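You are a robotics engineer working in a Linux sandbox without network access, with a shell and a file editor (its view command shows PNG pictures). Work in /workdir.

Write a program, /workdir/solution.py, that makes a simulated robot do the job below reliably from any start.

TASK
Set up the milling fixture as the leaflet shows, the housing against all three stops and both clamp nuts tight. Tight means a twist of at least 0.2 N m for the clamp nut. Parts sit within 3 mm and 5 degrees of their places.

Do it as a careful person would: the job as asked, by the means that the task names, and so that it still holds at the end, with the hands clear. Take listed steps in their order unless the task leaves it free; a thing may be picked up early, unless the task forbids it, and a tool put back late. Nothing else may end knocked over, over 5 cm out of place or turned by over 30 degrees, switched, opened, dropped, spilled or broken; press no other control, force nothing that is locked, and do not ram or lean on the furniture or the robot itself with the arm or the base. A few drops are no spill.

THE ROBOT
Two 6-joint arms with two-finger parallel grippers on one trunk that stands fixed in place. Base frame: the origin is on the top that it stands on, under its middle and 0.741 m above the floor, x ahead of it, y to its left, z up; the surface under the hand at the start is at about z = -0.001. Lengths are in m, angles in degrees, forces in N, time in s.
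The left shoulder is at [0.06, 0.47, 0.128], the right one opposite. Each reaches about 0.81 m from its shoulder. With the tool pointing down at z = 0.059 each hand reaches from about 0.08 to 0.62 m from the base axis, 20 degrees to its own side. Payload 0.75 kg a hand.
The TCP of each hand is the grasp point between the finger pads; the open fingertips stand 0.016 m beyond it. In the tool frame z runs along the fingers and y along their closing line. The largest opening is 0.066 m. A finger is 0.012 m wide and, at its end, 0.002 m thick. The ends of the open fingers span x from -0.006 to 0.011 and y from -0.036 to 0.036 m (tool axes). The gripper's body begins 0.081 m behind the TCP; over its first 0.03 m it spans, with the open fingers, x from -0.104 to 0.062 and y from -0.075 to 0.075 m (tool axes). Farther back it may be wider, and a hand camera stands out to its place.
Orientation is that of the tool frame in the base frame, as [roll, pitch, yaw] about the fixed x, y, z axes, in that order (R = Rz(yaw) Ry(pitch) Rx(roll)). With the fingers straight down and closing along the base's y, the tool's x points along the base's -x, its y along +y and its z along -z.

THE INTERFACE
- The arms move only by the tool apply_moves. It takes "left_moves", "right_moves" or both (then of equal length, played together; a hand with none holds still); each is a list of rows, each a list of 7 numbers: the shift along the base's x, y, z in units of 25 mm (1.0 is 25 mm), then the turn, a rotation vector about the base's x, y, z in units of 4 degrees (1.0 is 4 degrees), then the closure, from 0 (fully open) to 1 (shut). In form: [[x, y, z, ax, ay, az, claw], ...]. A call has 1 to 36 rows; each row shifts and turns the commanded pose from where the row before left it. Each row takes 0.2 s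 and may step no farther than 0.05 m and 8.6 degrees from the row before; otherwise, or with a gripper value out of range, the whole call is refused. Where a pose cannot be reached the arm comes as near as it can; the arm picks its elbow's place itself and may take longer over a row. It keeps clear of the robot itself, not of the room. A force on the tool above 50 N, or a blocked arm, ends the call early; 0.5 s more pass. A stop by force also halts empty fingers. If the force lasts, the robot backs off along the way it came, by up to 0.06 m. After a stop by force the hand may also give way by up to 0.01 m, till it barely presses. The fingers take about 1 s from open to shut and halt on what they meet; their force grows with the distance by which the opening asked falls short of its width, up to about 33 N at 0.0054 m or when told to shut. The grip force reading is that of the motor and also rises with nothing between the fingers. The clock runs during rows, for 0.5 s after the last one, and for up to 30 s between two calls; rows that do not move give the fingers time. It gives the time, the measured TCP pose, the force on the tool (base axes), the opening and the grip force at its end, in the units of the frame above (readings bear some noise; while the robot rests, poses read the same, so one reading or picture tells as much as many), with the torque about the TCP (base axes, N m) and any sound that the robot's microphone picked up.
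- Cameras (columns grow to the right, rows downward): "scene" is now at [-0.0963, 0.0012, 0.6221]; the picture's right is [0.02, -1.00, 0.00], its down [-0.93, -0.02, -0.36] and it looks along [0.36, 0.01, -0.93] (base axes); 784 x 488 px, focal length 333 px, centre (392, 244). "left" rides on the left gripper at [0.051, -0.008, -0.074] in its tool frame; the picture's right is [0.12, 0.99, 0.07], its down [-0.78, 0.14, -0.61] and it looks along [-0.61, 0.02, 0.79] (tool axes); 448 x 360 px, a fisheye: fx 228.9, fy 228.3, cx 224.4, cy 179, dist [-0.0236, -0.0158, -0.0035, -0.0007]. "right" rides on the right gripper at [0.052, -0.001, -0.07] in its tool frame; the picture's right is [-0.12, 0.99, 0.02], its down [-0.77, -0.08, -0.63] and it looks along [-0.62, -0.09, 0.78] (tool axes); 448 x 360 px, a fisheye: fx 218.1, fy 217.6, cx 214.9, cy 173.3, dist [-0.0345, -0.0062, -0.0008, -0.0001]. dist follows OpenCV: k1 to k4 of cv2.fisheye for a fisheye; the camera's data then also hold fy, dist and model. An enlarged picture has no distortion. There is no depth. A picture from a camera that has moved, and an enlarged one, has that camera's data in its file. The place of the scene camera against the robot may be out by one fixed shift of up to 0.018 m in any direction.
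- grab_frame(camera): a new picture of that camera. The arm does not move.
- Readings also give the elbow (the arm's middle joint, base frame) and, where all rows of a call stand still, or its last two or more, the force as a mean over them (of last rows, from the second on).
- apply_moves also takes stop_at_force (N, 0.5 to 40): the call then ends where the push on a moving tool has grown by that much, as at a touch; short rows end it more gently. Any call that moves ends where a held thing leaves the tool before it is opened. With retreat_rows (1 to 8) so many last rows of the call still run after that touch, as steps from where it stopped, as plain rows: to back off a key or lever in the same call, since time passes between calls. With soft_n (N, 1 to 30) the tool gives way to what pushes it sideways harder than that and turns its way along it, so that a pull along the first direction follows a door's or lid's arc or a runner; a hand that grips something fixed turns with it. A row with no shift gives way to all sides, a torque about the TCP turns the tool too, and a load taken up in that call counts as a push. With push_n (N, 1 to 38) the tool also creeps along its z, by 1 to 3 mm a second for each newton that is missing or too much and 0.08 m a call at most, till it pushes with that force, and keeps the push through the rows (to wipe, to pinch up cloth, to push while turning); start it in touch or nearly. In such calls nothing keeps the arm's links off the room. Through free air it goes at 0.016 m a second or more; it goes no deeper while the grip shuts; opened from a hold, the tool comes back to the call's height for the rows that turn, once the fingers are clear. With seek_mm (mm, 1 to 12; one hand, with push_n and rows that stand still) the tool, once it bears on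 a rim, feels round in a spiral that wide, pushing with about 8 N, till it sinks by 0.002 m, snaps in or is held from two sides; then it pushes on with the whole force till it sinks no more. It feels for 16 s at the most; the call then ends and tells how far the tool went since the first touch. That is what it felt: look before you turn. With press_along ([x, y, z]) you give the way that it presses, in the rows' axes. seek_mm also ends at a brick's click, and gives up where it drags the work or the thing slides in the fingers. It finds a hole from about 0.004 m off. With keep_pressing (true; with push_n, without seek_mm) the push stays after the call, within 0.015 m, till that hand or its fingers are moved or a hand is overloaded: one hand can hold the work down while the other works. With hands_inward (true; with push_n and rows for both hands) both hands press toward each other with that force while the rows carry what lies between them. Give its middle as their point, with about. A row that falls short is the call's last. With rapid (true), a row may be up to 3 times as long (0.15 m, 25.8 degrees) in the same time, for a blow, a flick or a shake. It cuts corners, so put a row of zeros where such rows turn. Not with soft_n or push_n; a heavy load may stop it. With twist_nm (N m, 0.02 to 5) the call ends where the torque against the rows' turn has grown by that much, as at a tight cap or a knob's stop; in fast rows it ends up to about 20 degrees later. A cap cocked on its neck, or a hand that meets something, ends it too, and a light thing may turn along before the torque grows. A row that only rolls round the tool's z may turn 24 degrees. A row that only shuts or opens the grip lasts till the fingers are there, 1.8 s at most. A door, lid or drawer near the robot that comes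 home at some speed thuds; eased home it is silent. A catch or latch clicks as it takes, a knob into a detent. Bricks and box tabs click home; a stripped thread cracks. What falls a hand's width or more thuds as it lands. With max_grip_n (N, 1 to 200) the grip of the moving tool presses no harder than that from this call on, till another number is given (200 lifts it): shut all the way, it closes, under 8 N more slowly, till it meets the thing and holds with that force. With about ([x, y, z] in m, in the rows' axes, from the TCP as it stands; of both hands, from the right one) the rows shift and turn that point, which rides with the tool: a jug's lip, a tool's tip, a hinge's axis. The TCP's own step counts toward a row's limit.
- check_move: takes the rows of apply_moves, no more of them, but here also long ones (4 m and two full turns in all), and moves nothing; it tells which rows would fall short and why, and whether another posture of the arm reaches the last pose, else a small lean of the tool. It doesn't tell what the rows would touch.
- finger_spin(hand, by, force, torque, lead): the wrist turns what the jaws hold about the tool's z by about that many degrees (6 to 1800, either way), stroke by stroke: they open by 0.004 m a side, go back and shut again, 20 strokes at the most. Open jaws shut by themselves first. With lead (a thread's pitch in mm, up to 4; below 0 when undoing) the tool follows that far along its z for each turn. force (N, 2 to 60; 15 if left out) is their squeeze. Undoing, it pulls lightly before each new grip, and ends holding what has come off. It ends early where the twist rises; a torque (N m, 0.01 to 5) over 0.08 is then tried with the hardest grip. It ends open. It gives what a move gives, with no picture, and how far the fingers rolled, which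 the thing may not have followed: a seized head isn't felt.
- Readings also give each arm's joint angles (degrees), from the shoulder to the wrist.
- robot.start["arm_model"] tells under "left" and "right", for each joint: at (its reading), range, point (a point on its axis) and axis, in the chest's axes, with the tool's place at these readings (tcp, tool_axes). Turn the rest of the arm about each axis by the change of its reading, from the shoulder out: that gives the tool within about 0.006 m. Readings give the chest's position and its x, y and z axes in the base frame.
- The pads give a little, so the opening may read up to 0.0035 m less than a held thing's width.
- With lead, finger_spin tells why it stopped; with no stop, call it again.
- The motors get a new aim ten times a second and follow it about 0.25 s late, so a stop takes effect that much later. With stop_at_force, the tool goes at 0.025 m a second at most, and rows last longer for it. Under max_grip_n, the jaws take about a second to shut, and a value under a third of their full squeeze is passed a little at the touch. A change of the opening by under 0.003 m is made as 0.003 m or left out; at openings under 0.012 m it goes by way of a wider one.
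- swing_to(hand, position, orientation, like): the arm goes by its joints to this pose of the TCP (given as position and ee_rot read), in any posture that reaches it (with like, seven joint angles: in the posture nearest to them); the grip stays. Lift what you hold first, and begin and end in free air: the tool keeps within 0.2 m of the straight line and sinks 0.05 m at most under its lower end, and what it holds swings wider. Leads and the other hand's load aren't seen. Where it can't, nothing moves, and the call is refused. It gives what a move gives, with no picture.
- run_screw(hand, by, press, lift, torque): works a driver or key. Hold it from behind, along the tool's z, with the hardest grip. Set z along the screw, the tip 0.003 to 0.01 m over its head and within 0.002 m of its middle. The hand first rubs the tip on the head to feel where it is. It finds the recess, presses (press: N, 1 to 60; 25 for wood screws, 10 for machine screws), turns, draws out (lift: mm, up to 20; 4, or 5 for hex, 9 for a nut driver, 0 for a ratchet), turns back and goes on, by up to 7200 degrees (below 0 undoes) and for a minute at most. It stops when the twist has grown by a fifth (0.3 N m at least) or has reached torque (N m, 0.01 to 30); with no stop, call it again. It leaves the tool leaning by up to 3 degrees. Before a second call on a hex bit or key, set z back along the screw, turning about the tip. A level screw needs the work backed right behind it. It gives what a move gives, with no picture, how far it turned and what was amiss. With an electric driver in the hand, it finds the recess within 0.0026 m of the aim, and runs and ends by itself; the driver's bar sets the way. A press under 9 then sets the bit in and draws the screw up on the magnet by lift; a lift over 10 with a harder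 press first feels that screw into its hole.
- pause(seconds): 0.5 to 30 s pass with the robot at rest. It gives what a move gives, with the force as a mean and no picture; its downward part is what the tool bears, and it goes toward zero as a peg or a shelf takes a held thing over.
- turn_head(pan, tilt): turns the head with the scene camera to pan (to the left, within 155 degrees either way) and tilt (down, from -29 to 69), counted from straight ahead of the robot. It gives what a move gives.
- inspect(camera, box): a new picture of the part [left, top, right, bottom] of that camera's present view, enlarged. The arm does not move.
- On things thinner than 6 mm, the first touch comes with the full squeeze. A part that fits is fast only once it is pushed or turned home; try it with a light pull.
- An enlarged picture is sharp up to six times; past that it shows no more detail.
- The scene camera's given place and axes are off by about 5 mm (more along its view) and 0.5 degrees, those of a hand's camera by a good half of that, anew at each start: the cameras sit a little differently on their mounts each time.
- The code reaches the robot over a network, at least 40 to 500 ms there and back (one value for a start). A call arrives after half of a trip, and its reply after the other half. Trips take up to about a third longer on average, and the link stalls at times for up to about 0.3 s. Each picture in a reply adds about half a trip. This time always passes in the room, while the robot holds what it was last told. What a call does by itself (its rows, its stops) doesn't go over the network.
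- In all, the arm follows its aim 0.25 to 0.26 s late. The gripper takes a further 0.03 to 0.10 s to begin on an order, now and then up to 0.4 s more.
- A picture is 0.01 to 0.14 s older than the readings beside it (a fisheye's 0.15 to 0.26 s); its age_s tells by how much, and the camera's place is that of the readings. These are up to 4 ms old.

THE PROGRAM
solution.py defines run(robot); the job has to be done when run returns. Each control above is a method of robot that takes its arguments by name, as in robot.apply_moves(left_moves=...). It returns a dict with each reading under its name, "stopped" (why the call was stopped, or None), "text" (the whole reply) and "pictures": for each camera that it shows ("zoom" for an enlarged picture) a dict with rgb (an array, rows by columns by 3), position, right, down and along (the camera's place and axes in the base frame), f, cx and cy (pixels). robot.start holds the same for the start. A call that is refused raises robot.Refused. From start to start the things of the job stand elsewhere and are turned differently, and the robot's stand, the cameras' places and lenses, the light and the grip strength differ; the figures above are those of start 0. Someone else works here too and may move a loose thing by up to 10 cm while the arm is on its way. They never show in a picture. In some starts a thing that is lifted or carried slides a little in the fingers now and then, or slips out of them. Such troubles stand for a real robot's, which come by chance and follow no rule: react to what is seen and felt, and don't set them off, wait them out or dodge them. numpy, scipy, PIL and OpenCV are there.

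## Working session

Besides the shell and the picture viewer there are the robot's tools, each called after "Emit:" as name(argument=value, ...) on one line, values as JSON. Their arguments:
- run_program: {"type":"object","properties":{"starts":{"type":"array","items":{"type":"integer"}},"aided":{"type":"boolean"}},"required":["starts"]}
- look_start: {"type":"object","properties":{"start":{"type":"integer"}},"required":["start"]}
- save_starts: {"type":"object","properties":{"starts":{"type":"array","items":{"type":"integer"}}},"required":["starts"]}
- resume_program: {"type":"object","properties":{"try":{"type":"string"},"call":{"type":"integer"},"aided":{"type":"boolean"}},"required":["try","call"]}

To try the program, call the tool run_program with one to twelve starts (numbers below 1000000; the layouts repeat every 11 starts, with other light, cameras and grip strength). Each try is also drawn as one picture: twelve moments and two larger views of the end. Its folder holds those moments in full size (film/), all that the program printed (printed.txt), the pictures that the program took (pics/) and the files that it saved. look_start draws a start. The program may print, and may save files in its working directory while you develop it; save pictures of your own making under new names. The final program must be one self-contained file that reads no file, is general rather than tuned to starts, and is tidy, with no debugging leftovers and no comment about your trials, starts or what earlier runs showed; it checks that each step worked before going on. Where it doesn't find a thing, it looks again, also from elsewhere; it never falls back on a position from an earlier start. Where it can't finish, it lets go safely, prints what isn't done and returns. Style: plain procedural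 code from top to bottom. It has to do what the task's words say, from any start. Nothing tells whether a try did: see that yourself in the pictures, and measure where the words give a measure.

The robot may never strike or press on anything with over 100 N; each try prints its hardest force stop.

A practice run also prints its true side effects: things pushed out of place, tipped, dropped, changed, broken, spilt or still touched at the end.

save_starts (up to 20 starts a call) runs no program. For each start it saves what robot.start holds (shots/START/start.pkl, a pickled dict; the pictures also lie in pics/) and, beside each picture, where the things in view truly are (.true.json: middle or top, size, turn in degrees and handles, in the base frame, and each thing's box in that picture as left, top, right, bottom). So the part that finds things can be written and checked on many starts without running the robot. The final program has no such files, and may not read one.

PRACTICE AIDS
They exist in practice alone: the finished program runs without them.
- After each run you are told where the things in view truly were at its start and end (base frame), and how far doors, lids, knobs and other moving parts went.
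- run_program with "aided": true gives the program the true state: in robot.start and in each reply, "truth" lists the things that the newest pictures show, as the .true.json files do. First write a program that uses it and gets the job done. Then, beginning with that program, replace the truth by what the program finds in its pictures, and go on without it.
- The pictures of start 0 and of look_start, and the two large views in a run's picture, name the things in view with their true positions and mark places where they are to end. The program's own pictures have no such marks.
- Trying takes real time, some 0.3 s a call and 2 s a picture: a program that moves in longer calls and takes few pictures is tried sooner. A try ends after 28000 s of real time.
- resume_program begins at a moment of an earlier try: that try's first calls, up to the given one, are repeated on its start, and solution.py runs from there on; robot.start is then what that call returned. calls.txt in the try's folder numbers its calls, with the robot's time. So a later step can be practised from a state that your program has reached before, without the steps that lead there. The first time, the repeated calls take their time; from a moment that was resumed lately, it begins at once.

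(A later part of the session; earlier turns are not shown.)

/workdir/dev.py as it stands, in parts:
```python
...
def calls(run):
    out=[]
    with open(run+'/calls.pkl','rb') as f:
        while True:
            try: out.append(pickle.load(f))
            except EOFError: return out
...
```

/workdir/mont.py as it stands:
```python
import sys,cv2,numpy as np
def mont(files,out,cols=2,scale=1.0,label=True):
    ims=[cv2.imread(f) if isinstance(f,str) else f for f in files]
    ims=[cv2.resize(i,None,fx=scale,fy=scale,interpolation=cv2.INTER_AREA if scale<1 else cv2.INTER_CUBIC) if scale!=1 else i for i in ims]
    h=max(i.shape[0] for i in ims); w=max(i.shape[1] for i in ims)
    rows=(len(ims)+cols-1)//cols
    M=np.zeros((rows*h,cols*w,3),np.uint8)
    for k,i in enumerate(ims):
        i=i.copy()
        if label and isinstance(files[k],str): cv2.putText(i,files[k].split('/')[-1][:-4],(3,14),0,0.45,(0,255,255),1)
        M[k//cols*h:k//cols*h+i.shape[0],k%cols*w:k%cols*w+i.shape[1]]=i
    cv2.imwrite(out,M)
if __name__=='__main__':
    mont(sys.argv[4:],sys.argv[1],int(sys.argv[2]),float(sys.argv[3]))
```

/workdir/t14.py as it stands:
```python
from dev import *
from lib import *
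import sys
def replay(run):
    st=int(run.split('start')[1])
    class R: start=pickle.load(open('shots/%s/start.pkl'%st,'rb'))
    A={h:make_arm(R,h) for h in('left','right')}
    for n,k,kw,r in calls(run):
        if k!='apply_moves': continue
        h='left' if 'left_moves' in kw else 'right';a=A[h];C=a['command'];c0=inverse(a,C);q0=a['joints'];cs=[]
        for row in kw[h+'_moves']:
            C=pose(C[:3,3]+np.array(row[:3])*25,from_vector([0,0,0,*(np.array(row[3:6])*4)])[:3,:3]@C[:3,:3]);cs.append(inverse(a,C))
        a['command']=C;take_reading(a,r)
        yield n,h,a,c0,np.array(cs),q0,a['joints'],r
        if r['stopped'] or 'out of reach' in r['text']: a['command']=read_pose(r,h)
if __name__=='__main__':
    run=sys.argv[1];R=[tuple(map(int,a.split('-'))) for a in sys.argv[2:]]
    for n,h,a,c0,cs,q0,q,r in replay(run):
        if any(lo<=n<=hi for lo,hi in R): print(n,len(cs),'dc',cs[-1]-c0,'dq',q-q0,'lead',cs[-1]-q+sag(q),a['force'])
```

```bash
cd /workdir && sed -n '/^\[57[0-9]/,$p' runs/017_start3/log.txt | grep "^\[" | cut -c1-170 | head -24; python3 t14.py runs/017_start3 583-591;  python3 t14.py runs/017_start1 582-586; python3 - <<'EOF'
from dev import *
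for n,k,kw,r in calls('runs/017_start3'):
    if n==587: print(np.array(kw['right_moves'])*[25,25,25,4,4,4,1]);print(r['text'])
EOF
grep -h "plan nut" runs/017_start*/log.txt
```

```text
[571 748s] held 0.48 [-0.13  0.13 -0.03  0.01 -0.05 -0.  ] loose 0.52 [-1.65  0.    2.77 -0.01 -3.99  0.  ] TRUE[-3.1 -2.3 -2. ] tilt 1/0.5 
[572 748s] plate 0.75 [-0.02  0.03  0.13] -0.01 z -0.04
[574 751s] held 0.49 [ 0.14  0.26 -0.    0.01 -0.12 -0.  ] loose 0.51 [-0.75 -0.05  2.43 -0.01 -7.78  0.  ] TRUE[-2.4 -2.  -1.7] tilt 0/0.1 
[575 751s] plate 0.82 [ 0.38  0.11 -0.04] -0.04 z -0.08
[584 761s]    . settled 9 [-0.53 -0.53] -0.00 tilt [ 0.26 -0.39  0.27]
[585 763s]    . feel [-0.71  0.01  9.  ] 2.73 [-1.  -1.4  7.2]
[586 764s]    . feel [-0.81  0.01  9.  ] 5.74 [-2.1 -3.9 11.8]
[586 764s] MISSED 1 9.00
[587 765s] STOP right stopped in row 4 (right hand): the force on the tool passed its limit at 50 N (the readings are from after the stop); the commanded pose is now the 
[588 765s] held 0.30 [-0.13 -0.08 -0.02 -0.   -0.01 -0.  ] loose 0.50 [-1.89 -0.04  1.65  0.   -8.07 -0.  ] TRUE[-3.5 -0.1 -2.7] tilt 0/1.0 SLID
[589 765s] plate 0.83 [ 0.2   0.02 -0.1 ] -0.01 z -0.17
[596 773s]    . settled 7 [-0.46 -0.16] -1.08 tilt [-0.01  0.2   0.09]
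[597 774s]    . feel [ 0.81 -0.06  8.45] 1.10 [-0.8 -3.7  0.4]
[598 775s]    . feel [0.81 0.21 8.44] 4.10 [-0.1  0.5 10.4]
[598 775s] MISSED 2 8.44
[600 778s] held 0.61 [ 0.29  0.01  0.03  0.02 -0.02  0.  ] loose 0.61 [0.45 0.05 0.03 0.01 0.21 0.  ] TRUE[-2.1 -2.6 -1.4] tilt 3/0.1 
[601 778s] plate 0.82 [-0.01  0.34  0.07] -0.03 z -0.10
[605 782s]    . settled 4 [-0.35  0.09] -0.21 tilt [ 0.19 -0.38 -0.18]
[606 784s]    . feel [-0.92  0.23  6.44] -0.05 [1.1 0.8 2.3]
[607 785s]    . feel [-0.97  0.29  6.4 ] 2.92 [-2.4 -3.9  2.2]
[608 786s]    . feel [-0.99  0.24  6.39] 5.92 [-4.4 -5.5  7.4]
[608 786s] checkpoint 608
[609 858s] t: 858.5
[610 935s] t: 934.9
583 1 dc [-0.55 -1.15  0.86 -0.01 -0.31 -0.29] dq [-0.1   0.03  0.13 -0.07 -0.58 -0.28] lead [-0.14 -0.78  0.    0.11  0.46  0.05] [ 0.9  3.3 -0.5]
584 1 dc [-0.01 -0.24  0.09 -0.    0.15 -0.01] dq [-0.02 -0.22  0.01 -0.08  0.16  0.11] lead [-0.14 -0.79  0.09  0.19  0.45 -0.07] [ 2.2  4.  -0.7]
585 4 dc [ 0.    2.23  0.01 -0.    0.02  0.  ] dq [ 0.08  0.6   0.05  0.12  0.2  -0.05] lead [-0.22  0.85  0.05  0.07  0.26 -0.02] [-1.  -1.4  7.2]
586 1 dc [-0.01  0.44 -0.04 -0.15 -0.19  0.35] dq [ 0.01 -0.01  0.01  0.   -0.    0.01] lead [-0.24  1.29 -0.   -0.08  0.08  0.32] [-2.1 -3.9 11.8]
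587 8 dc [ 0.08 -2.61 -1.65  0.12  1.76 -0.04] dq [-0.    0.05  0.11 -0.29  0.24  0.61] lead [-0.15 -1.37 -1.76  0.34  1.59 -0.32] [-0.1  1.8 -2.1]
590 1 dc [ 2.06  2.21 -6.01 -3.54  7.57  2.88] dq [ 1.72  2.32 -5.02 -3.23  7.07  1.96] lead [ 0.34  0.84 -0.54 -0.3   0.39  0.92] [-0.6 -1.  -1.5]
591 1 dc [-0.58  0.25  0.74 -0.38  0.29  0.1 ] dq [ 0.06  0.02 -0.26 -0.44  0.79  0.45] lead [-0.31  1.07  0.46 -0.24 -0.12  0.57] [ 0.1 -1.   0.3]
582 1 dc [ 0.06 -1.96  2.09  0.   -1.08  0.04] dq [ 0.07 -0.31  1.39 -0.03 -0.48  0.03] lead [ 0.26 -0.41 -0.24 -0.25 -0.23 -0.05] [ 1.5 -7.2 -1. ]
583 1 dc [ 0.02  2.09 -1.49  0.    0.55  0.02] dq [ 0.05 -0.19  0.39  0.08 -0.41 -0.08] lead [ 0.22  1.87 -2.12 -0.32  0.73  0.05] [-2.5  5.7 -1.1]
584 1 dc [-0.05  0.42 -0.76 -0.    0.33 -0.04] dq [ 0.03  0.79 -1.31 -0.08  0.72  0.09] lead [ 0.14  1.51 -1.57 -0.25  0.35 -0.08] [-0.9  5.5 -1.6]
585 3 dc [ 0.    1.13  0.   -0.    0.01 -0.  ] dq [-0.09  0.64 -0.41 -0.35  0.31  0.03] lead [ 0.23  2.01 -1.16  0.1   0.04 -0.11] [-0.5  1.8  0.2]
586 9 dc [-0.01 -1.27 -3.92 -0.1   2.09  0.01] dq [ 0.01  0.05 -3.67 -0.16  2.14 -0.03] lead [-0.01  0.05  0.22  0.04 -0.11  0.04] [ 1.  -1.  -2.2]
[[ 0.04  0.56  4.31  0.4  -0.13  0.01  1.  ]
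 [ 0.04  0.56  4.31  0.4  -0.13  0.01  1.  ]
 [ 0.04  0.56  4.31  0.4  -0.13  0.01  1.  ]
 [ 0.04  0.56  4.31  0.4  -0.13  0.01  1.  ]
 [ 0.04  0.56  4.31  0.4  -0.13  0.01  1.  ]
 [ 0.04  0.56  4.31  0.4  -0.13  0.02  1.  ]
 [-0.    0.    0.    0.   -0.    0.    1.  ]
 [ 0.    0.    0.    0.    0.    0.    1.  ]]
t: 765.0
left_position: [0.2694, 0.3972, 0.2721]
left_ee_rot: [-179.7, -0.4, -179.2]
left_ft_force: [0.1, 0.3, -0.5]
left_torque: [0.01, -0.05, -0.01]
left_grip_width: 0.0386
left_finger_force: 0.0
left_joint angles: [18.8, -25.2, 0.0, 106.2, 0.5, 99.3, 19.6]
left_elbow: [-0.0101, 0.494, 0.4249]
right_position: [0.1956, -0.1117, 0.0998]
right_ee_rot: [178.4, -2.3, -74.1]
right_ft_force: [-0.1, 1.8, -2.1]
right_torque: [-0.02, -0.03, -0.07]
right_grip_width: 0.0258
right_finger_force: 33.5
right_joint angles: [69.3, 10.9, 0.0, 101.1, -0.1, 70.9, -36.5]
right_elbow: [0.1012, -0.3621, 0.411]
right joints allow a turn about the tool's z of: [210.0, -130.0]
chest position: [0.0002, 0.0001, 0.128]
chest axes: [[1.0, 0.0, 0.0], [0.0, 1.0, 0.0], [0.0, 0.0, 1.0]]
head pan, tilt: [0.0, 66.0]
stops so far: 1, the hardest at 50 N
stopped in row 4 (right hand): the force on the tool passed its limit at 50 N (the readings are from after the stop); the commanded pose is now the measured one
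[510 677s] plan nut [ 35.94 123.97  -1.42] -> [ 122.98 -134.78  -22.      0.  ] left cost 12.29 lean 12.00 [-88.  25. 104. -12.  54. -58.] [ -87.   59.   44.   -5.   65. -143.]
[546 740s] plan nut [  80.47 -127.89   -1.64] -> [82  0 54  0] right cost 4.38 lean 0.00 [ 87.  22. 108.  -2.  48.   5.] [ 71.  29.  82.  -2.  68. -27.]
[517 562s] plan nut [ 10.38 168.89  -8.23] -> [82  0 54  0] left cost 4.25 lean 0.00 [-101.   18.  117.    4.   45.    4.] [-77.  48.  52.   4.  80.   6.]
[497 674s] plan nut [ 34.52 147.43  -2.82] -> [82  0 54  0] left cost 5.71 lean 0.00 [-94.  18. 113.  -3.  46. -34.] [-79.  55.  36.  -2.  86.   6.]
[525 670s] plan nut [-43.79  82.61  -2.77] -> [-19.93 117.86 -22.     0.  ] left cost 12.07 lean 12.00 [-110.   27.  102.   13.   44.  120.] [-69.  51.  61.  11.  73.  62.]
[553 724s] plan nut [279.92  18.33  -2.94] -> [82  0 54  0] right cost 4.57 lean 0.00 [ 65.  54.  53.   0.  74. -42.] [ 69.  22.  92.   0.  68. -37.]
[526 579s] plan nut [ 28.94 174.47  -0.3 ] -> [82  0 54  0] left cost 4.84 lean 0.00 [-93.  14. 119.  -6.  49.  -4.] [-72.  52.  43.  -6.  87.  16.]
```

```bash
cd /workdir && ls && wc -l src/* && cat build.py ed.py
```

```text
__pycache__
build.py
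dev.py
ed.py
k0.py
lib.py
mont.py
obs.pkl
pics
runs
shots
solution.py
src
start0
t1.py
t10.py
t11.py
t12.py
t13.py
t14.py
t15.py
t16.py
t17.py
t18.py
t19.py
t2.py
t3.py
t4.py
t5.py
t6.py
t7.py
t8.py
t9.py
v
v0.py
x1.py
x2.py
x3.py
x4.py
   72 src/a_base.py
  137 src/b_shapes.py
  212 src/c_arm.py
  146 src/d_cam.py
   45 src/dbg.py
  143 src/e_match.py
   52 src/f_world.py
   76 src/g_calib.py
  109 src/h_survey.py
  137 src/i_plan.py
   77 src/j_look.py
  134 src/k_handle.py
   80 src/z_main.py
 1420 total
import sys,glob,re
final='--final' in sys.argv
extra=[a for a in sys.argv[1:] if not a.startswith('--')]
files=sorted(f for f in glob.glob('/workdir/src/?_*.py'))
text='\n\n'.join(open(f).read() for f in files)
if final: text=''.join(l for l in text.splitlines(True) if not l.rstrip().endswith('#DBG'))
else: text+='\n\n'+open('/workdir/src/dbg.py').read()
open('/workdir/lib.py','w').write(text) if not final else None
for e in extra: text+='\n\n'+open(e).read()
compile(text,'solution.py','exec')
open('/workdir/solution.py','w').write(text)
import re
def sub(p,*pairs):
    s=open(p).read()
    for a,b in zip(pairs[::2],pairs[1::2]):
        assert s.count(a)==1,(p,a,s.count(a))
        s=s.replace(a,b)
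    open(p,'w').write(s)
def redef(p,name,new):
    s=open(p).read();a=s.index('def %s('%name);m=re.search(r'\n\n\n(?=\S)',s[a:]);b=a+m.start()+1 if m else len(s)
    s=s[:a]+(new.strip('\n')+'\n'+s[b:] if new else s[b+2:])
    open(p,'w').write(s.rstrip('\n')+'\n')
```

```bash
cd /workdir && cat src/a_base.py src/b_shapes.py src/c_arm.py
```

```text
"""Set up the milling fixture as the leaflet shows.

Lengths are in mm and angles in degrees; poses are 4x4 matrices in the base frame.
Shapes are given at nominal size; their common scale is measured at each start.
"""
import itertools

import cv2
import numpy as np
from numpy.linalg import inv, norm
from scipy import ndimage
from scipy.optimize import least_squares
from scipy.spatial.transform import Rotation
from scipy.stats import theilslopes

DEG = np.pi / 180
UP = np.array([0.0, 0.0, 1.0])


# ---------------------------------------------------------------- poses

def rot_x(angle):
    c, s = np.cos(angle * DEG), np.sin(angle * DEG)
    return np.array([[1, 0, 0], [0, c, -s], [0, s, c]])


def rot_y(angle):
    c, s = np.cos(angle * DEG), np.sin(angle * DEG)
    return np.array([[c, 0, s], [0, 1, 0], [-s, 0, c]])


def rot_z(angle):
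    c, s = np.cos(angle * DEG), np.sin(angle * DEG)
    return np.array([[c, -s, 0], [s, c, 0], [0, 0, 1]])


def pose(position=(0, 0, 0), rotation=np.eye(3)):
    T = np.eye(4)
    T[:3, :3], T[:3, 3] = rotation, position
    return T


def from_vector(v):
    return pose(v[:3], cv2.Rodrigues(np.asarray(v[3:6], float) * DEG)[0])


def to_vector(T):
    return np.r_[T[:3, 3], Rotation.from_matrix(T[:3, :3]).as_rotvec() / DEG]


def apply(T, points):
    return np.asarray(points, float) @ T[:3, :3].T + T[:3, 3]


def shifted(T, step):
    return pose(T[:3, 3] + step, T[:3, :3])


def unit(v):
    return v / (norm(v, axis=-1, keepdims=True) + 1e-12)


def angle_between(a, b):
    return np.arccos(np.clip(unit(a) @ unit(b), -1, 1)) / DEG


def heading(v):
    return np.arctan2(v[1], v[0]) / DEG


def wrapped(angle):
    return (angle + 180) % 360 - 180
# ---------------------------------------------------------------- shapes

def ring(radius, z, x=0.0, y=0.0):
    turn = np.arange(32) * np.pi / 16
    return np.c_[x + radius * np.cos(turn), y + radius * np.sin(turn), np.full(32, z)]


def oblong(x0, x1, y0, y1, z):
    return np.array([(x0, y0, z), (x1, y0, z), (x1, y1, z), (x0, y1, z)], float)


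def edge_points(a, b, normal, other, spacing):
    """Rows of point, direction and the normals of the two faces that meet along the edge from a to b."""
    count = max(1, round(norm(b - a) / spacing))
    return [np.r_[a + (b - a) * t, unit(b - a), normal, other] for t in (np.arange(count) + .5) / count]


def solid(*outlines, spacing=2.0):
    """A convex body through the given outlines: its faces and points along its edges."""
    outlines = np.array(outlines, float)
    middle = outlines.mean((0, 1))
    ahead = np.roll(outlines, -1, 1)
    sides = unit(np.cross(ahead[1:] - outlines[:-1], outlines[1:] - ahead[:-1]))
    caps = [np.broadcast_to(unit(np.cross(o[1] - o[0], o[2] - o[1])), (1, *o.shape)) for o in outlines[[0, -1]]]
    normals, anchors = np.concatenate([caps[0], sides, caps[1]]), np.concatenate([outlines[:1], outlines])
    normals = normals * np.sign(((anchors - middle) * normals).sum(-1, keepdims=True))
    edges = []
    for i, j in np.ndindex(outlines.shape[:2]):
        edges += edge_points(outlines[i, j], ahead[i, j], normals[i, j], normals[i + 1, j], spacing)
        if i:
            edges += edge_points(outlines[i - 1, j], outlines[i, j], normals[i, j - 1], normals[i, j], spacing)
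    corners = outlines.reshape(-1, 3)
    normals = np.unique(normals.reshape(-1, 3).round(6), axis=0)
    return {"normals": normals, "offsets": (corners @ normals.T).max(0), "edges": np.array(edges),
            "corners": corners, "middle": middle, "radius": norm(corners - middle, axis=1).max()}


def turned(*profile, x=0.0, y=0.0):
    return solid(*[ring(radius, z, x, y) for radius, z in profile])


def cuboid(x0, x1, y0, y1, z0, z1, spacing=2.0):
    return solid(oblong(x0, x1, y0, y1, z0), oblong(x0, x1, y0, y1, z1), spacing=spacing)


def mark(outline, normal=UP):
    """The edge of a bore or a label on a face."""
    return np.array([row for a, b in zip(outline, np.roll(outline, -1, 0)) for row in edge_points(a, b, normal, 0 * UP, 2)])


def shape(solids, marks=(), **facts):
    corners = np.concatenate([s["corners"] for s in solids])
    return dict(facts, solids=solids, edges=np.concatenate([s["edges"] for s in solids] + list(marks)), corners=corners,
                middle=(corners.min(0) + corners.max(0)) / 2, size=norm(np.ptp(corners, axis=0)))


def shank(y=0.0):
    return turned((3.6, -13), (4.9, -11), (4.9, 0), y=y)


def pin(radius, height, chamfer, colour):
    head = turned((radius, 0), (radius, height - chamfer), (radius - chamfer, height))
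    return shape([head, shank()], spots=[((0, 0, height - 2), colour)], width=2 * radius, height=height,
                 round=True, pegged=True, grips=[0], grip_height=max(2.7, height - 18))


PLATE_HEIGHT, RACK_HEIGHT, SHANK_LENGTH = 22, 20, 13
STUD_TOP, THREAD_TOP, PITCH = 63, 60, 1.25
HOLE_RADIUS = 5.17
# The plate's frame lies in the middle of its top, x to the right and y away as seen from its front.
HOLES = np.array([(x, y, 0) for x, y in (
    (-38, 18), (-38, -18), (38, 0), (-34, 38), (34, 38), (-60, -21), (-118, 0), (118, 0),
    (70, -48), (94, -48), (-82, 48), (82, 48), (-82, -48), (0, -48))], float)
# Middle and leeway of brightness, red against green and green against blue, counted from the plate's grey.
COLOURS = {"gold": ((-.3, .23, 1.05), (.5, .22, .57)), "black": ((-.9, 0, 0), (.52, .14, .14)),
           "grey": ((0, 0, 0), (.38, .09, .12)), "white": ((.5, 0, 0), (.6, .08, .1)),
           "red": ((-.45, .92, .13), (.6, .5, .55)), "blue": ((-.43, -.1, -.68), (.45, .25, .38))}
STRAP_SIDE = np.array([(-46, 0, 0), (45, 0, 0), (45, 0, 6), (29, 0, 12), (-46, 0, 12)])
LEAFLET_SIDE = np.array([(0, 0, 0), (0, 190, 0), (0, 150, 265)])
SHAPES = {
    "rest pad": pin(8, 12, 1, "gold"),
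    "stop pin": pin(9.5, 26, 2, "black"),
    "heel post": pin(8, 42, 1, "grey"),
    "housing": shape([cuboid(-50, 50, -28, 28, 0, 30, 3)],
                     [mark(ring(15, 30, -10)), mark(oblong(12, 33, -6, 6, 30)),
                      mark(ring(4.25, 30, 22, 14)[::2]), mark(ring(4.25, 30, 22, -14)[::2])],
                     spots=[((22.5, 0, 30), "blue")], width=56, height=30,
                     round=False, pegged=False, grips=[0], grip_height=12),
    "setting block": shape([cuboid(-10.8, 10.8, -19.8, -.2, 15.9, 27.8), cuboid(-10.8, 10.8, -19.8, 19.8, 0, 15.9),
                            shank(-12), shank(12)], [mark(oblong(-10, 10, 1, 19, 16))],
                           spots=[((0, -10, 24), "red")], width=40, height=28,
                           round=False, pegged=True, grips=[0], grip_height=4),
    "strap": shape([solid(STRAP_SIDE - [0, 12, 0], STRAP_SIDE + [0, 12, 0], spacing=2.5)],
                   [mark(ring(5.5, 12)[::2]), mark(ring(5.5, 0)[::2], -UP)],
                   spots=[((x, 0, 8), "black") for x in (-36, -18, 18)], width=24, height=12,
                   round=False, pegged=False, grips=[0, -20, 20, -36, 36], grip_height=2.7),
    "nut": shape([turned((13, 0), (14, 1), (14, 14), (13, 15))], [mark(ring(4.75, 15)), mark(ring(4.75, 0), -UP)],
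                 spots=[(spot, "white") for spot in ring(9, 15)[::11]], width=28, height=15,
                 round=True, pegged=False, grips=[0], grip_height=3.5),
    "leaflet": shape([solid(LEAFLET_SIDE - [210, 0, 0], LEAFLET_SIDE + [210, 0, 0], spacing=10)],
                     spots=[((x, 23, 40), "white") for x in (-182, 182)]),
    "plate": shape([cuboid(-140, 140, -70, 70, -PLATE_HEIGHT, 0, 6)]
                   + [turned((5, 0), (5, 51), (4, 53), x=x) for x in (-82, 82)]
                   + [turned((3.9, 53), (3.9, THREAD_TOP - .5), (2.7, STUD_TOP), x=x) for x in (-82, 82)],
                   [mark(ring(HOLE_RADIUS, 0, x, y)) for x, y, _ in HOLES] + [mark(oblong(-140, -100, -70, -62, 0))],
                   spots=[((-120, -66, 0), "red")]),
}
# The leaflet's steps in their order: each part and its seat in the plate's frame (x, y, z, turn).
STEPS = ([("rest pad", (*hole, 0)) for hole in HOLES[:3]] + [("stop pin", (*hole, 0)) for hole in HOLES[3:6]]
         + [("housing", (-.5, .5, 12, 0))] + [("heel post", (*hole, 0)) for hole in HOLES[6:8]]
         + [("setting block", (82, -48, 0, -90)), ("strap", (-82, 0, 42, 0)), ("strap", (82, 0, 42, 180)),
            ("nut", (82, 0, 54, 0)), ("nut", (-82, 0, 54, 0))])

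# The mast and the feet of the arms, in the base frame.
MAST = [turned((50, 0), (50, 45)), turned((32, 45), (32, 110)),
        solid(oblong(-22, 22, -22, 22, 110), oblong(-118, -74, -22, 22, 470), spacing=99)]
ARM_FOOT = [cuboid(-215, 102, -102, 102, -10, 8, 99), cuboid(-170, 0, -55, 55, 8, 80, 99),
            turned((80, 8), (80, 80)), turned((60, 80), (60, 170))]
FLOOR = [cuboid(-60, 60, -60, 60, -20, 0, 99)]

# The gripper in the tool's frame. A finger is given as on the +y side with the jaws shut.
WIDEST = 66
FINGERTIPS = np.array([3.5, 0, 16.2])
FINGER_END = (oblong(-1.4, 8.5, 0, 1.55, 16.2), oblong(-15.8, 16.8, 3.95, 19.6, -25))
FINGER_ROOT = (oblong(-19, 20, 4, 23, -25), oblong(-28, 31, 4, 27, -38), oblong(-28, 31, 4, 27, -81))

HAND = [(oblong(*sides, z0), oblong(*sides, z1)) for *sides, z0, z1 in (
    (20, 66, -28, 28, -66, -105), (-28, 28, -75, 75, -81, -105), (-112, 0, -36, 36, -98, -145), (-35, 35, -40, 40, -105, -230))]


def fingers(width, sections):
    return [solid(*(np.array(outlines) + [0, width / 2, 0]) * [1, side, 1], spacing=1.0)
            for outlines in sections for side in (1, -1)]


def scaled(T, scale):
    return pose(T[:3, 3], T[:3, :3] * scale)
# ---------------------------------------------------------------- the arms

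# Joints: waist, shoulder from the vertical, elbow from straight, forearm roll, wrist pitch, wrist roll.
JOINT_LOW = np.array([-150, -80, 22, -100, 14, -170])
JOINT_HIGH = np.array([150, 78, 160, 100, 120, 170])
ELBOW_BACK = np.array([-78, 0, 300])
# Spread of an arm's errors: joint zeros, joint flex per N m, place of its foot, seat of its camera.
ERROR_SPREAD = np.array([3, 2, 2, 4, 3, 3, 0, .08, .15, .3, .4, 0,
                         3, 3, 3, .3, .3, .1, 3.5, 3, 4.5, .35, .35, .35])


def forward(arm, q):
    waist = rot_z(q[0])
    forearm = waist @ rot_y(q[1] + q[2])
    tool = forearm @ rot_z(q[3]) @ rot_y(q[4]) @ rot_z(q[5])
    links = np.column_stack([(waist @ rot_y(q[1]))[:, 2], forearm[:, 2], tool[:, 2]])
    return pose(arm["shoulder"] + links @ arm["links"], tool)


def inverse(arm, T):
    upper, fore, hand = arm["links"]
    wrist = T[:3, 3] - hand * T[:3, 2] - arm["shoulder"]
    elbow = np.arccos(np.clip((wrist @ wrist - upper ** 2 - fore ** 2) / (2 * upper * fore), -1, 1))
    lean = np.arctan2(norm(wrist[:2]), wrist[2]) - np.arctan2(fore * np.sin(elbow), upper + fore * np.cos(elbow))
    M = (rot_z(heading(wrist)) @ rot_y((lean + elbow) / DEG)).T @ T[:3, :3]
    return np.array([heading(wrist) * DEG, lean, elbow, np.arctan2(M[1, 2], M[0, 2]),
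                     np.arccos(np.clip(M[2, 2], -1, 1)), np.arctan2(M[2, 1], -M[2, 0])]) / DEG


def weight_torques(q):
    """Rough torque of the arm's own weight on each joint, in N m."""
    forearm = rot_y(q[1] + q[2])
    rolled = forearm @ rot_z(q[3])
    hand = (rolled @ rot_y(q[4]))[:, 2]
    wrist = 0.8 * np.array([-hand[1], hand[0], 0])
    elbow = wrist[1] + 4.0 * forearm[0, 2]
    return np.array([0, elbow + 6.5 * np.sin(q[1] * DEG), elbow, wrist @ forearm[:, 2], wrist @ rolled[:, 1], 0])


def true_pose(arm, q, errors):
    return from_vector(errors[12:18]) @ forward(arm, q + errors[:6] + errors[6:12] * weight_torques(q))


def joints_for(arm, T):
    """The joint readings at which the tool truly stands at T."""
    errors = arm["errors"]
    q = inverse(arm, inv(from_vector(errors[12:18])) @ T) - errors[:6]
    q[5] = wrapped(q[5])
    return q - errors[6:12] * weight_torques(q)


def leeway(arm, T):
    """Roughly the degrees by which the arm at T stays within its joints' range and its elbow off the wall."""
    q = joints_for(arm, T)
    waist, shoulder = (q + arm["errors"][:6])[:2]
    elbow = arm["shoulder"] + rot_z(waist) @ rot_y(shoulder) @ ELBOW_BACK
    return min((q - JOINT_LOW).min(), (JOINT_HIGH - q).min(), (apply(inv(arm["wall"]), elbow)[1] - 10) / 5)


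def tool_pose(arm):
    return true_pose(arm, arm["joints"], arm["errors"])


def camera_seat(arm):
    return from_vector(arm["errors"][18:]) @ arm["mount"]


def read_pose(reading, side):
    turn = Rotation.from_euler("xyz", reading[side + "_ee_rot"], degrees=True).as_matrix()
    return pose(np.array(reading[side + "_position"]) * 1000, turn)


def given_camera(picture):
    return pose(np.array(picture["position"]) * 1000, Rotation.from_matrix(
        np.column_stack([picture["right"], picture["down"], picture["along"]])).as_matrix())


def make_arm(robot, side):
    start = robot.start
    model = start["arm_model"][side]
    points = np.array([model["point"][1], model["point"][3], model["point"][5], model["tcp"]]) * 1000
    arm = {"robot": robot, "side": side, "shoulder": points[0] + np.array(start["chest position"]) * 1000,
           "links": norm(np.diff(points, axis=0), axis=1), "errors": np.zeros(24), "claw": 0.0,
           "wall": pose((0, -590, 0)), "offset": np.zeros(6), "lens": start["pictures"][side],
           "sights": [], "fingertips seen": [], "held": None,
           "mount": inv(read_pose(start, side)) @ given_camera(start["pictures"][side])}
    take_reading(arm, start)
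    arm["command"] = forward(arm, arm["joints"] - sag(arm["joints"]))
    return arm


def take_reading(arm, reply):
    side = arm["side"]
    arm["reply"] = reply
    arm["joints"] = inverse(arm, read_pose(reply, side))
    arm["width"] = reply[side + "_grip_width"] * 1000
    arm["force"] = np.array(reply[side + "_ft_force"])


def dead_band(q):
    """How far each joint's command may lead it before friction lets it move."""
    return np.array([.3, .15, .45, .1, .1, .2]) + np.array([0, .075, 0, 0, 0, 0]) * np.abs(weight_torques(q))


def sag(q):
    return np.array([0, .15, .12, .45, 1.15, 0]) * weight_torques(q)


def strain(arm):
    """How far each joint's command leads it against friction and whatever the hand touches."""
    return inverse(arm, arm["command"]) - arm["joints"] + sag(arm["joints"]) - arm["offset"]


def rows_for(arm, commands):
    rows = []
    for last, T in zip([arm["command"], *commands], commands):
        turn = to_vector(pose(rotation=T[:3, :3] @ last[:3, :3].T))[3:]
        rows.append([float(v) for v in (*(T - last)[:3, 3] / 25, *turn / 4, arm["claw"])])
    return rows


def play(arm, commands, touching=False, **options):
    """Send commanded poses as rows. Tells whether all of them ran."""
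    for first in range(0, len(commands), 36):
        rows = rows_for(arm, commands[first:first + 36])
        arm["command"] = commands[first + len(rows) - 1]
        reply = arm["robot"].apply_moves(**{arm["side"] + "_moves": rows}, **options)
        take_reading(arm, reply)
        if "heard" in reply["text"]: log("HEARD", reply["text"].split("heard")[1][:60])  #DBG
        if reply["stopped"] or "out of reach" in reply["text"]:
            log("STOP", arm["side"], reply["stopped"] or reply["text"].split("out of reach")[1][:150], arm["force"])  #DBG
            arm["command"] = read_pose(reply, arm["side"])
            return False
    if not touching:
        band = dead_band(arm["joints"])
        arm["offset"] += strain(arm) - np.clip(strain(arm), -band, band)
        if np.abs(arm["offset"]).max() > 3:
            log("RESYNC", arm["offset"])  #DBG
            arm["command"], arm["offset"] = forward(arm, inverse(arm, arm["command"]) - arm["offset"]), np.zeros(6)
    return True


def route(arm, start, goal, stride):
    """Poses from start to goal that go round the shoulder and keep the wrist within its range."""
    q0, q1 = inverse(arm, start), inverse(arm, goal)
    ends = [T[:3, 3] - arm["shoulder"] for T in (start, goal)]
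    c0, c1 = (np.array([norm(p[:2]), heading(p), p[2]]) for p in ends)
    for count in itertools.count(max(1, int(norm(ends[1] - ends[0]) / stride))):
        poses = [start]
        for t in np.arange(1, count + 1) / count:
            reach, azimuth, height = c0 + (c1 - c0) * t
            poses.append(pose(arm["shoulder"] + rot_z(azimuth) @ [reach, 0, height],
                              forward(arm, q0 + (q1 - q0) * t)[:3, :3]))
        steps = np.array([to_vector(inv(a) @ b) for a, b in zip(poses, poses[1:])])
        if norm(steps[:, :3], axis=1).max() <= stride and norm(steps[:, 3:], axis=1).max() <= 8.4:
            return poses[1:]


def move(arm, goals, stride=45, rest=0, **options):
    """Go through true tool poses, allowing for the sag and the friction of the joints, then rest for some rows."""
    q, command = arm["joints"], arm["command"]
    slack = np.clip(strain(arm), -dead_band(q), dead_band(q))
    commands = []
    for goal in goals:
        target = joints_for(arm, goal)
        slack = np.where(np.abs(target - q) > 0.05, np.sign(target - q) * dead_band(target), slack)
        end = forward(arm, target + arm["offset"] + slack - sag(target))
        commands += route(arm, command, end, stride)
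        q, command = target, end
    return play(arm, commands + [command] * rest, **options)


def settle(arm, goal, tolerance, point=FINGERTIPS, sunk=99):
    """Correct till a point of the tool is where the goal has it, within a tolerance sideways and one in height.

    It also ends when the point has sunk by the given depth under its goal.
    """
    for attempt in range(10):
        here = tool_pose(arm)
        miss = apply(goal, point) - apply(here, point)
        aside = miss + miss[2] * (apply(dipped(arm, here, 1), point) - apply(here, point))
        high = abs(miss[2]) / tolerance[1]
        if max(norm(aside[:2]) / tolerance[0], high) < 1 + attempt / 12 or miss[2] > sunk:
            trace("settled", attempt, aside[:2], miss[2], "tilt", to_vector(inv(here) @ goal)[3:])  #DBG
            return True
        turn = to_vector(inv(here) @ goal)[3:]
        turn = from_vector(np.r_[point, turn - np.clip(turn, -.5, .5)]) @ pose(-point)
        step = np.clip(.8 * (miss if high > .5 else aside), -8, 8)
        if attempt == 9 or arm["force"][2] > 12 and step[2] <= 0 or not move(arm, [shifted(here @ turn, step)]):
            log("not settled", attempt, miss, arm["force"])  #DBG
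            return False


def dipped(arm, T, depth):
    """The pose lowered by the shoulder alone, so that the other joints stay where friction holds them."""
    q = joints_for(arm, T)
    q[1] += depth / norm((T[:3, 3] - arm["shoulder"])[:2]) / DEG
    return true_pose(arm, q, arm["errors"])


def set_opening(arm, width):
    arm["claw"] = float(np.clip(1 - width / WIDEST, 0, 1))
    return play(arm, [arm["command"]], touching=True)


def pointing_down(position, yaw=0):
    return pose(position, rot_z(yaw) @ rot_y(180))


def parking_pose(arm):
    """High on the arm's own side, out of the scene camera's way."""
    return pointing_down([270, 0.85 * arm["shoulder"][1], 270])
```

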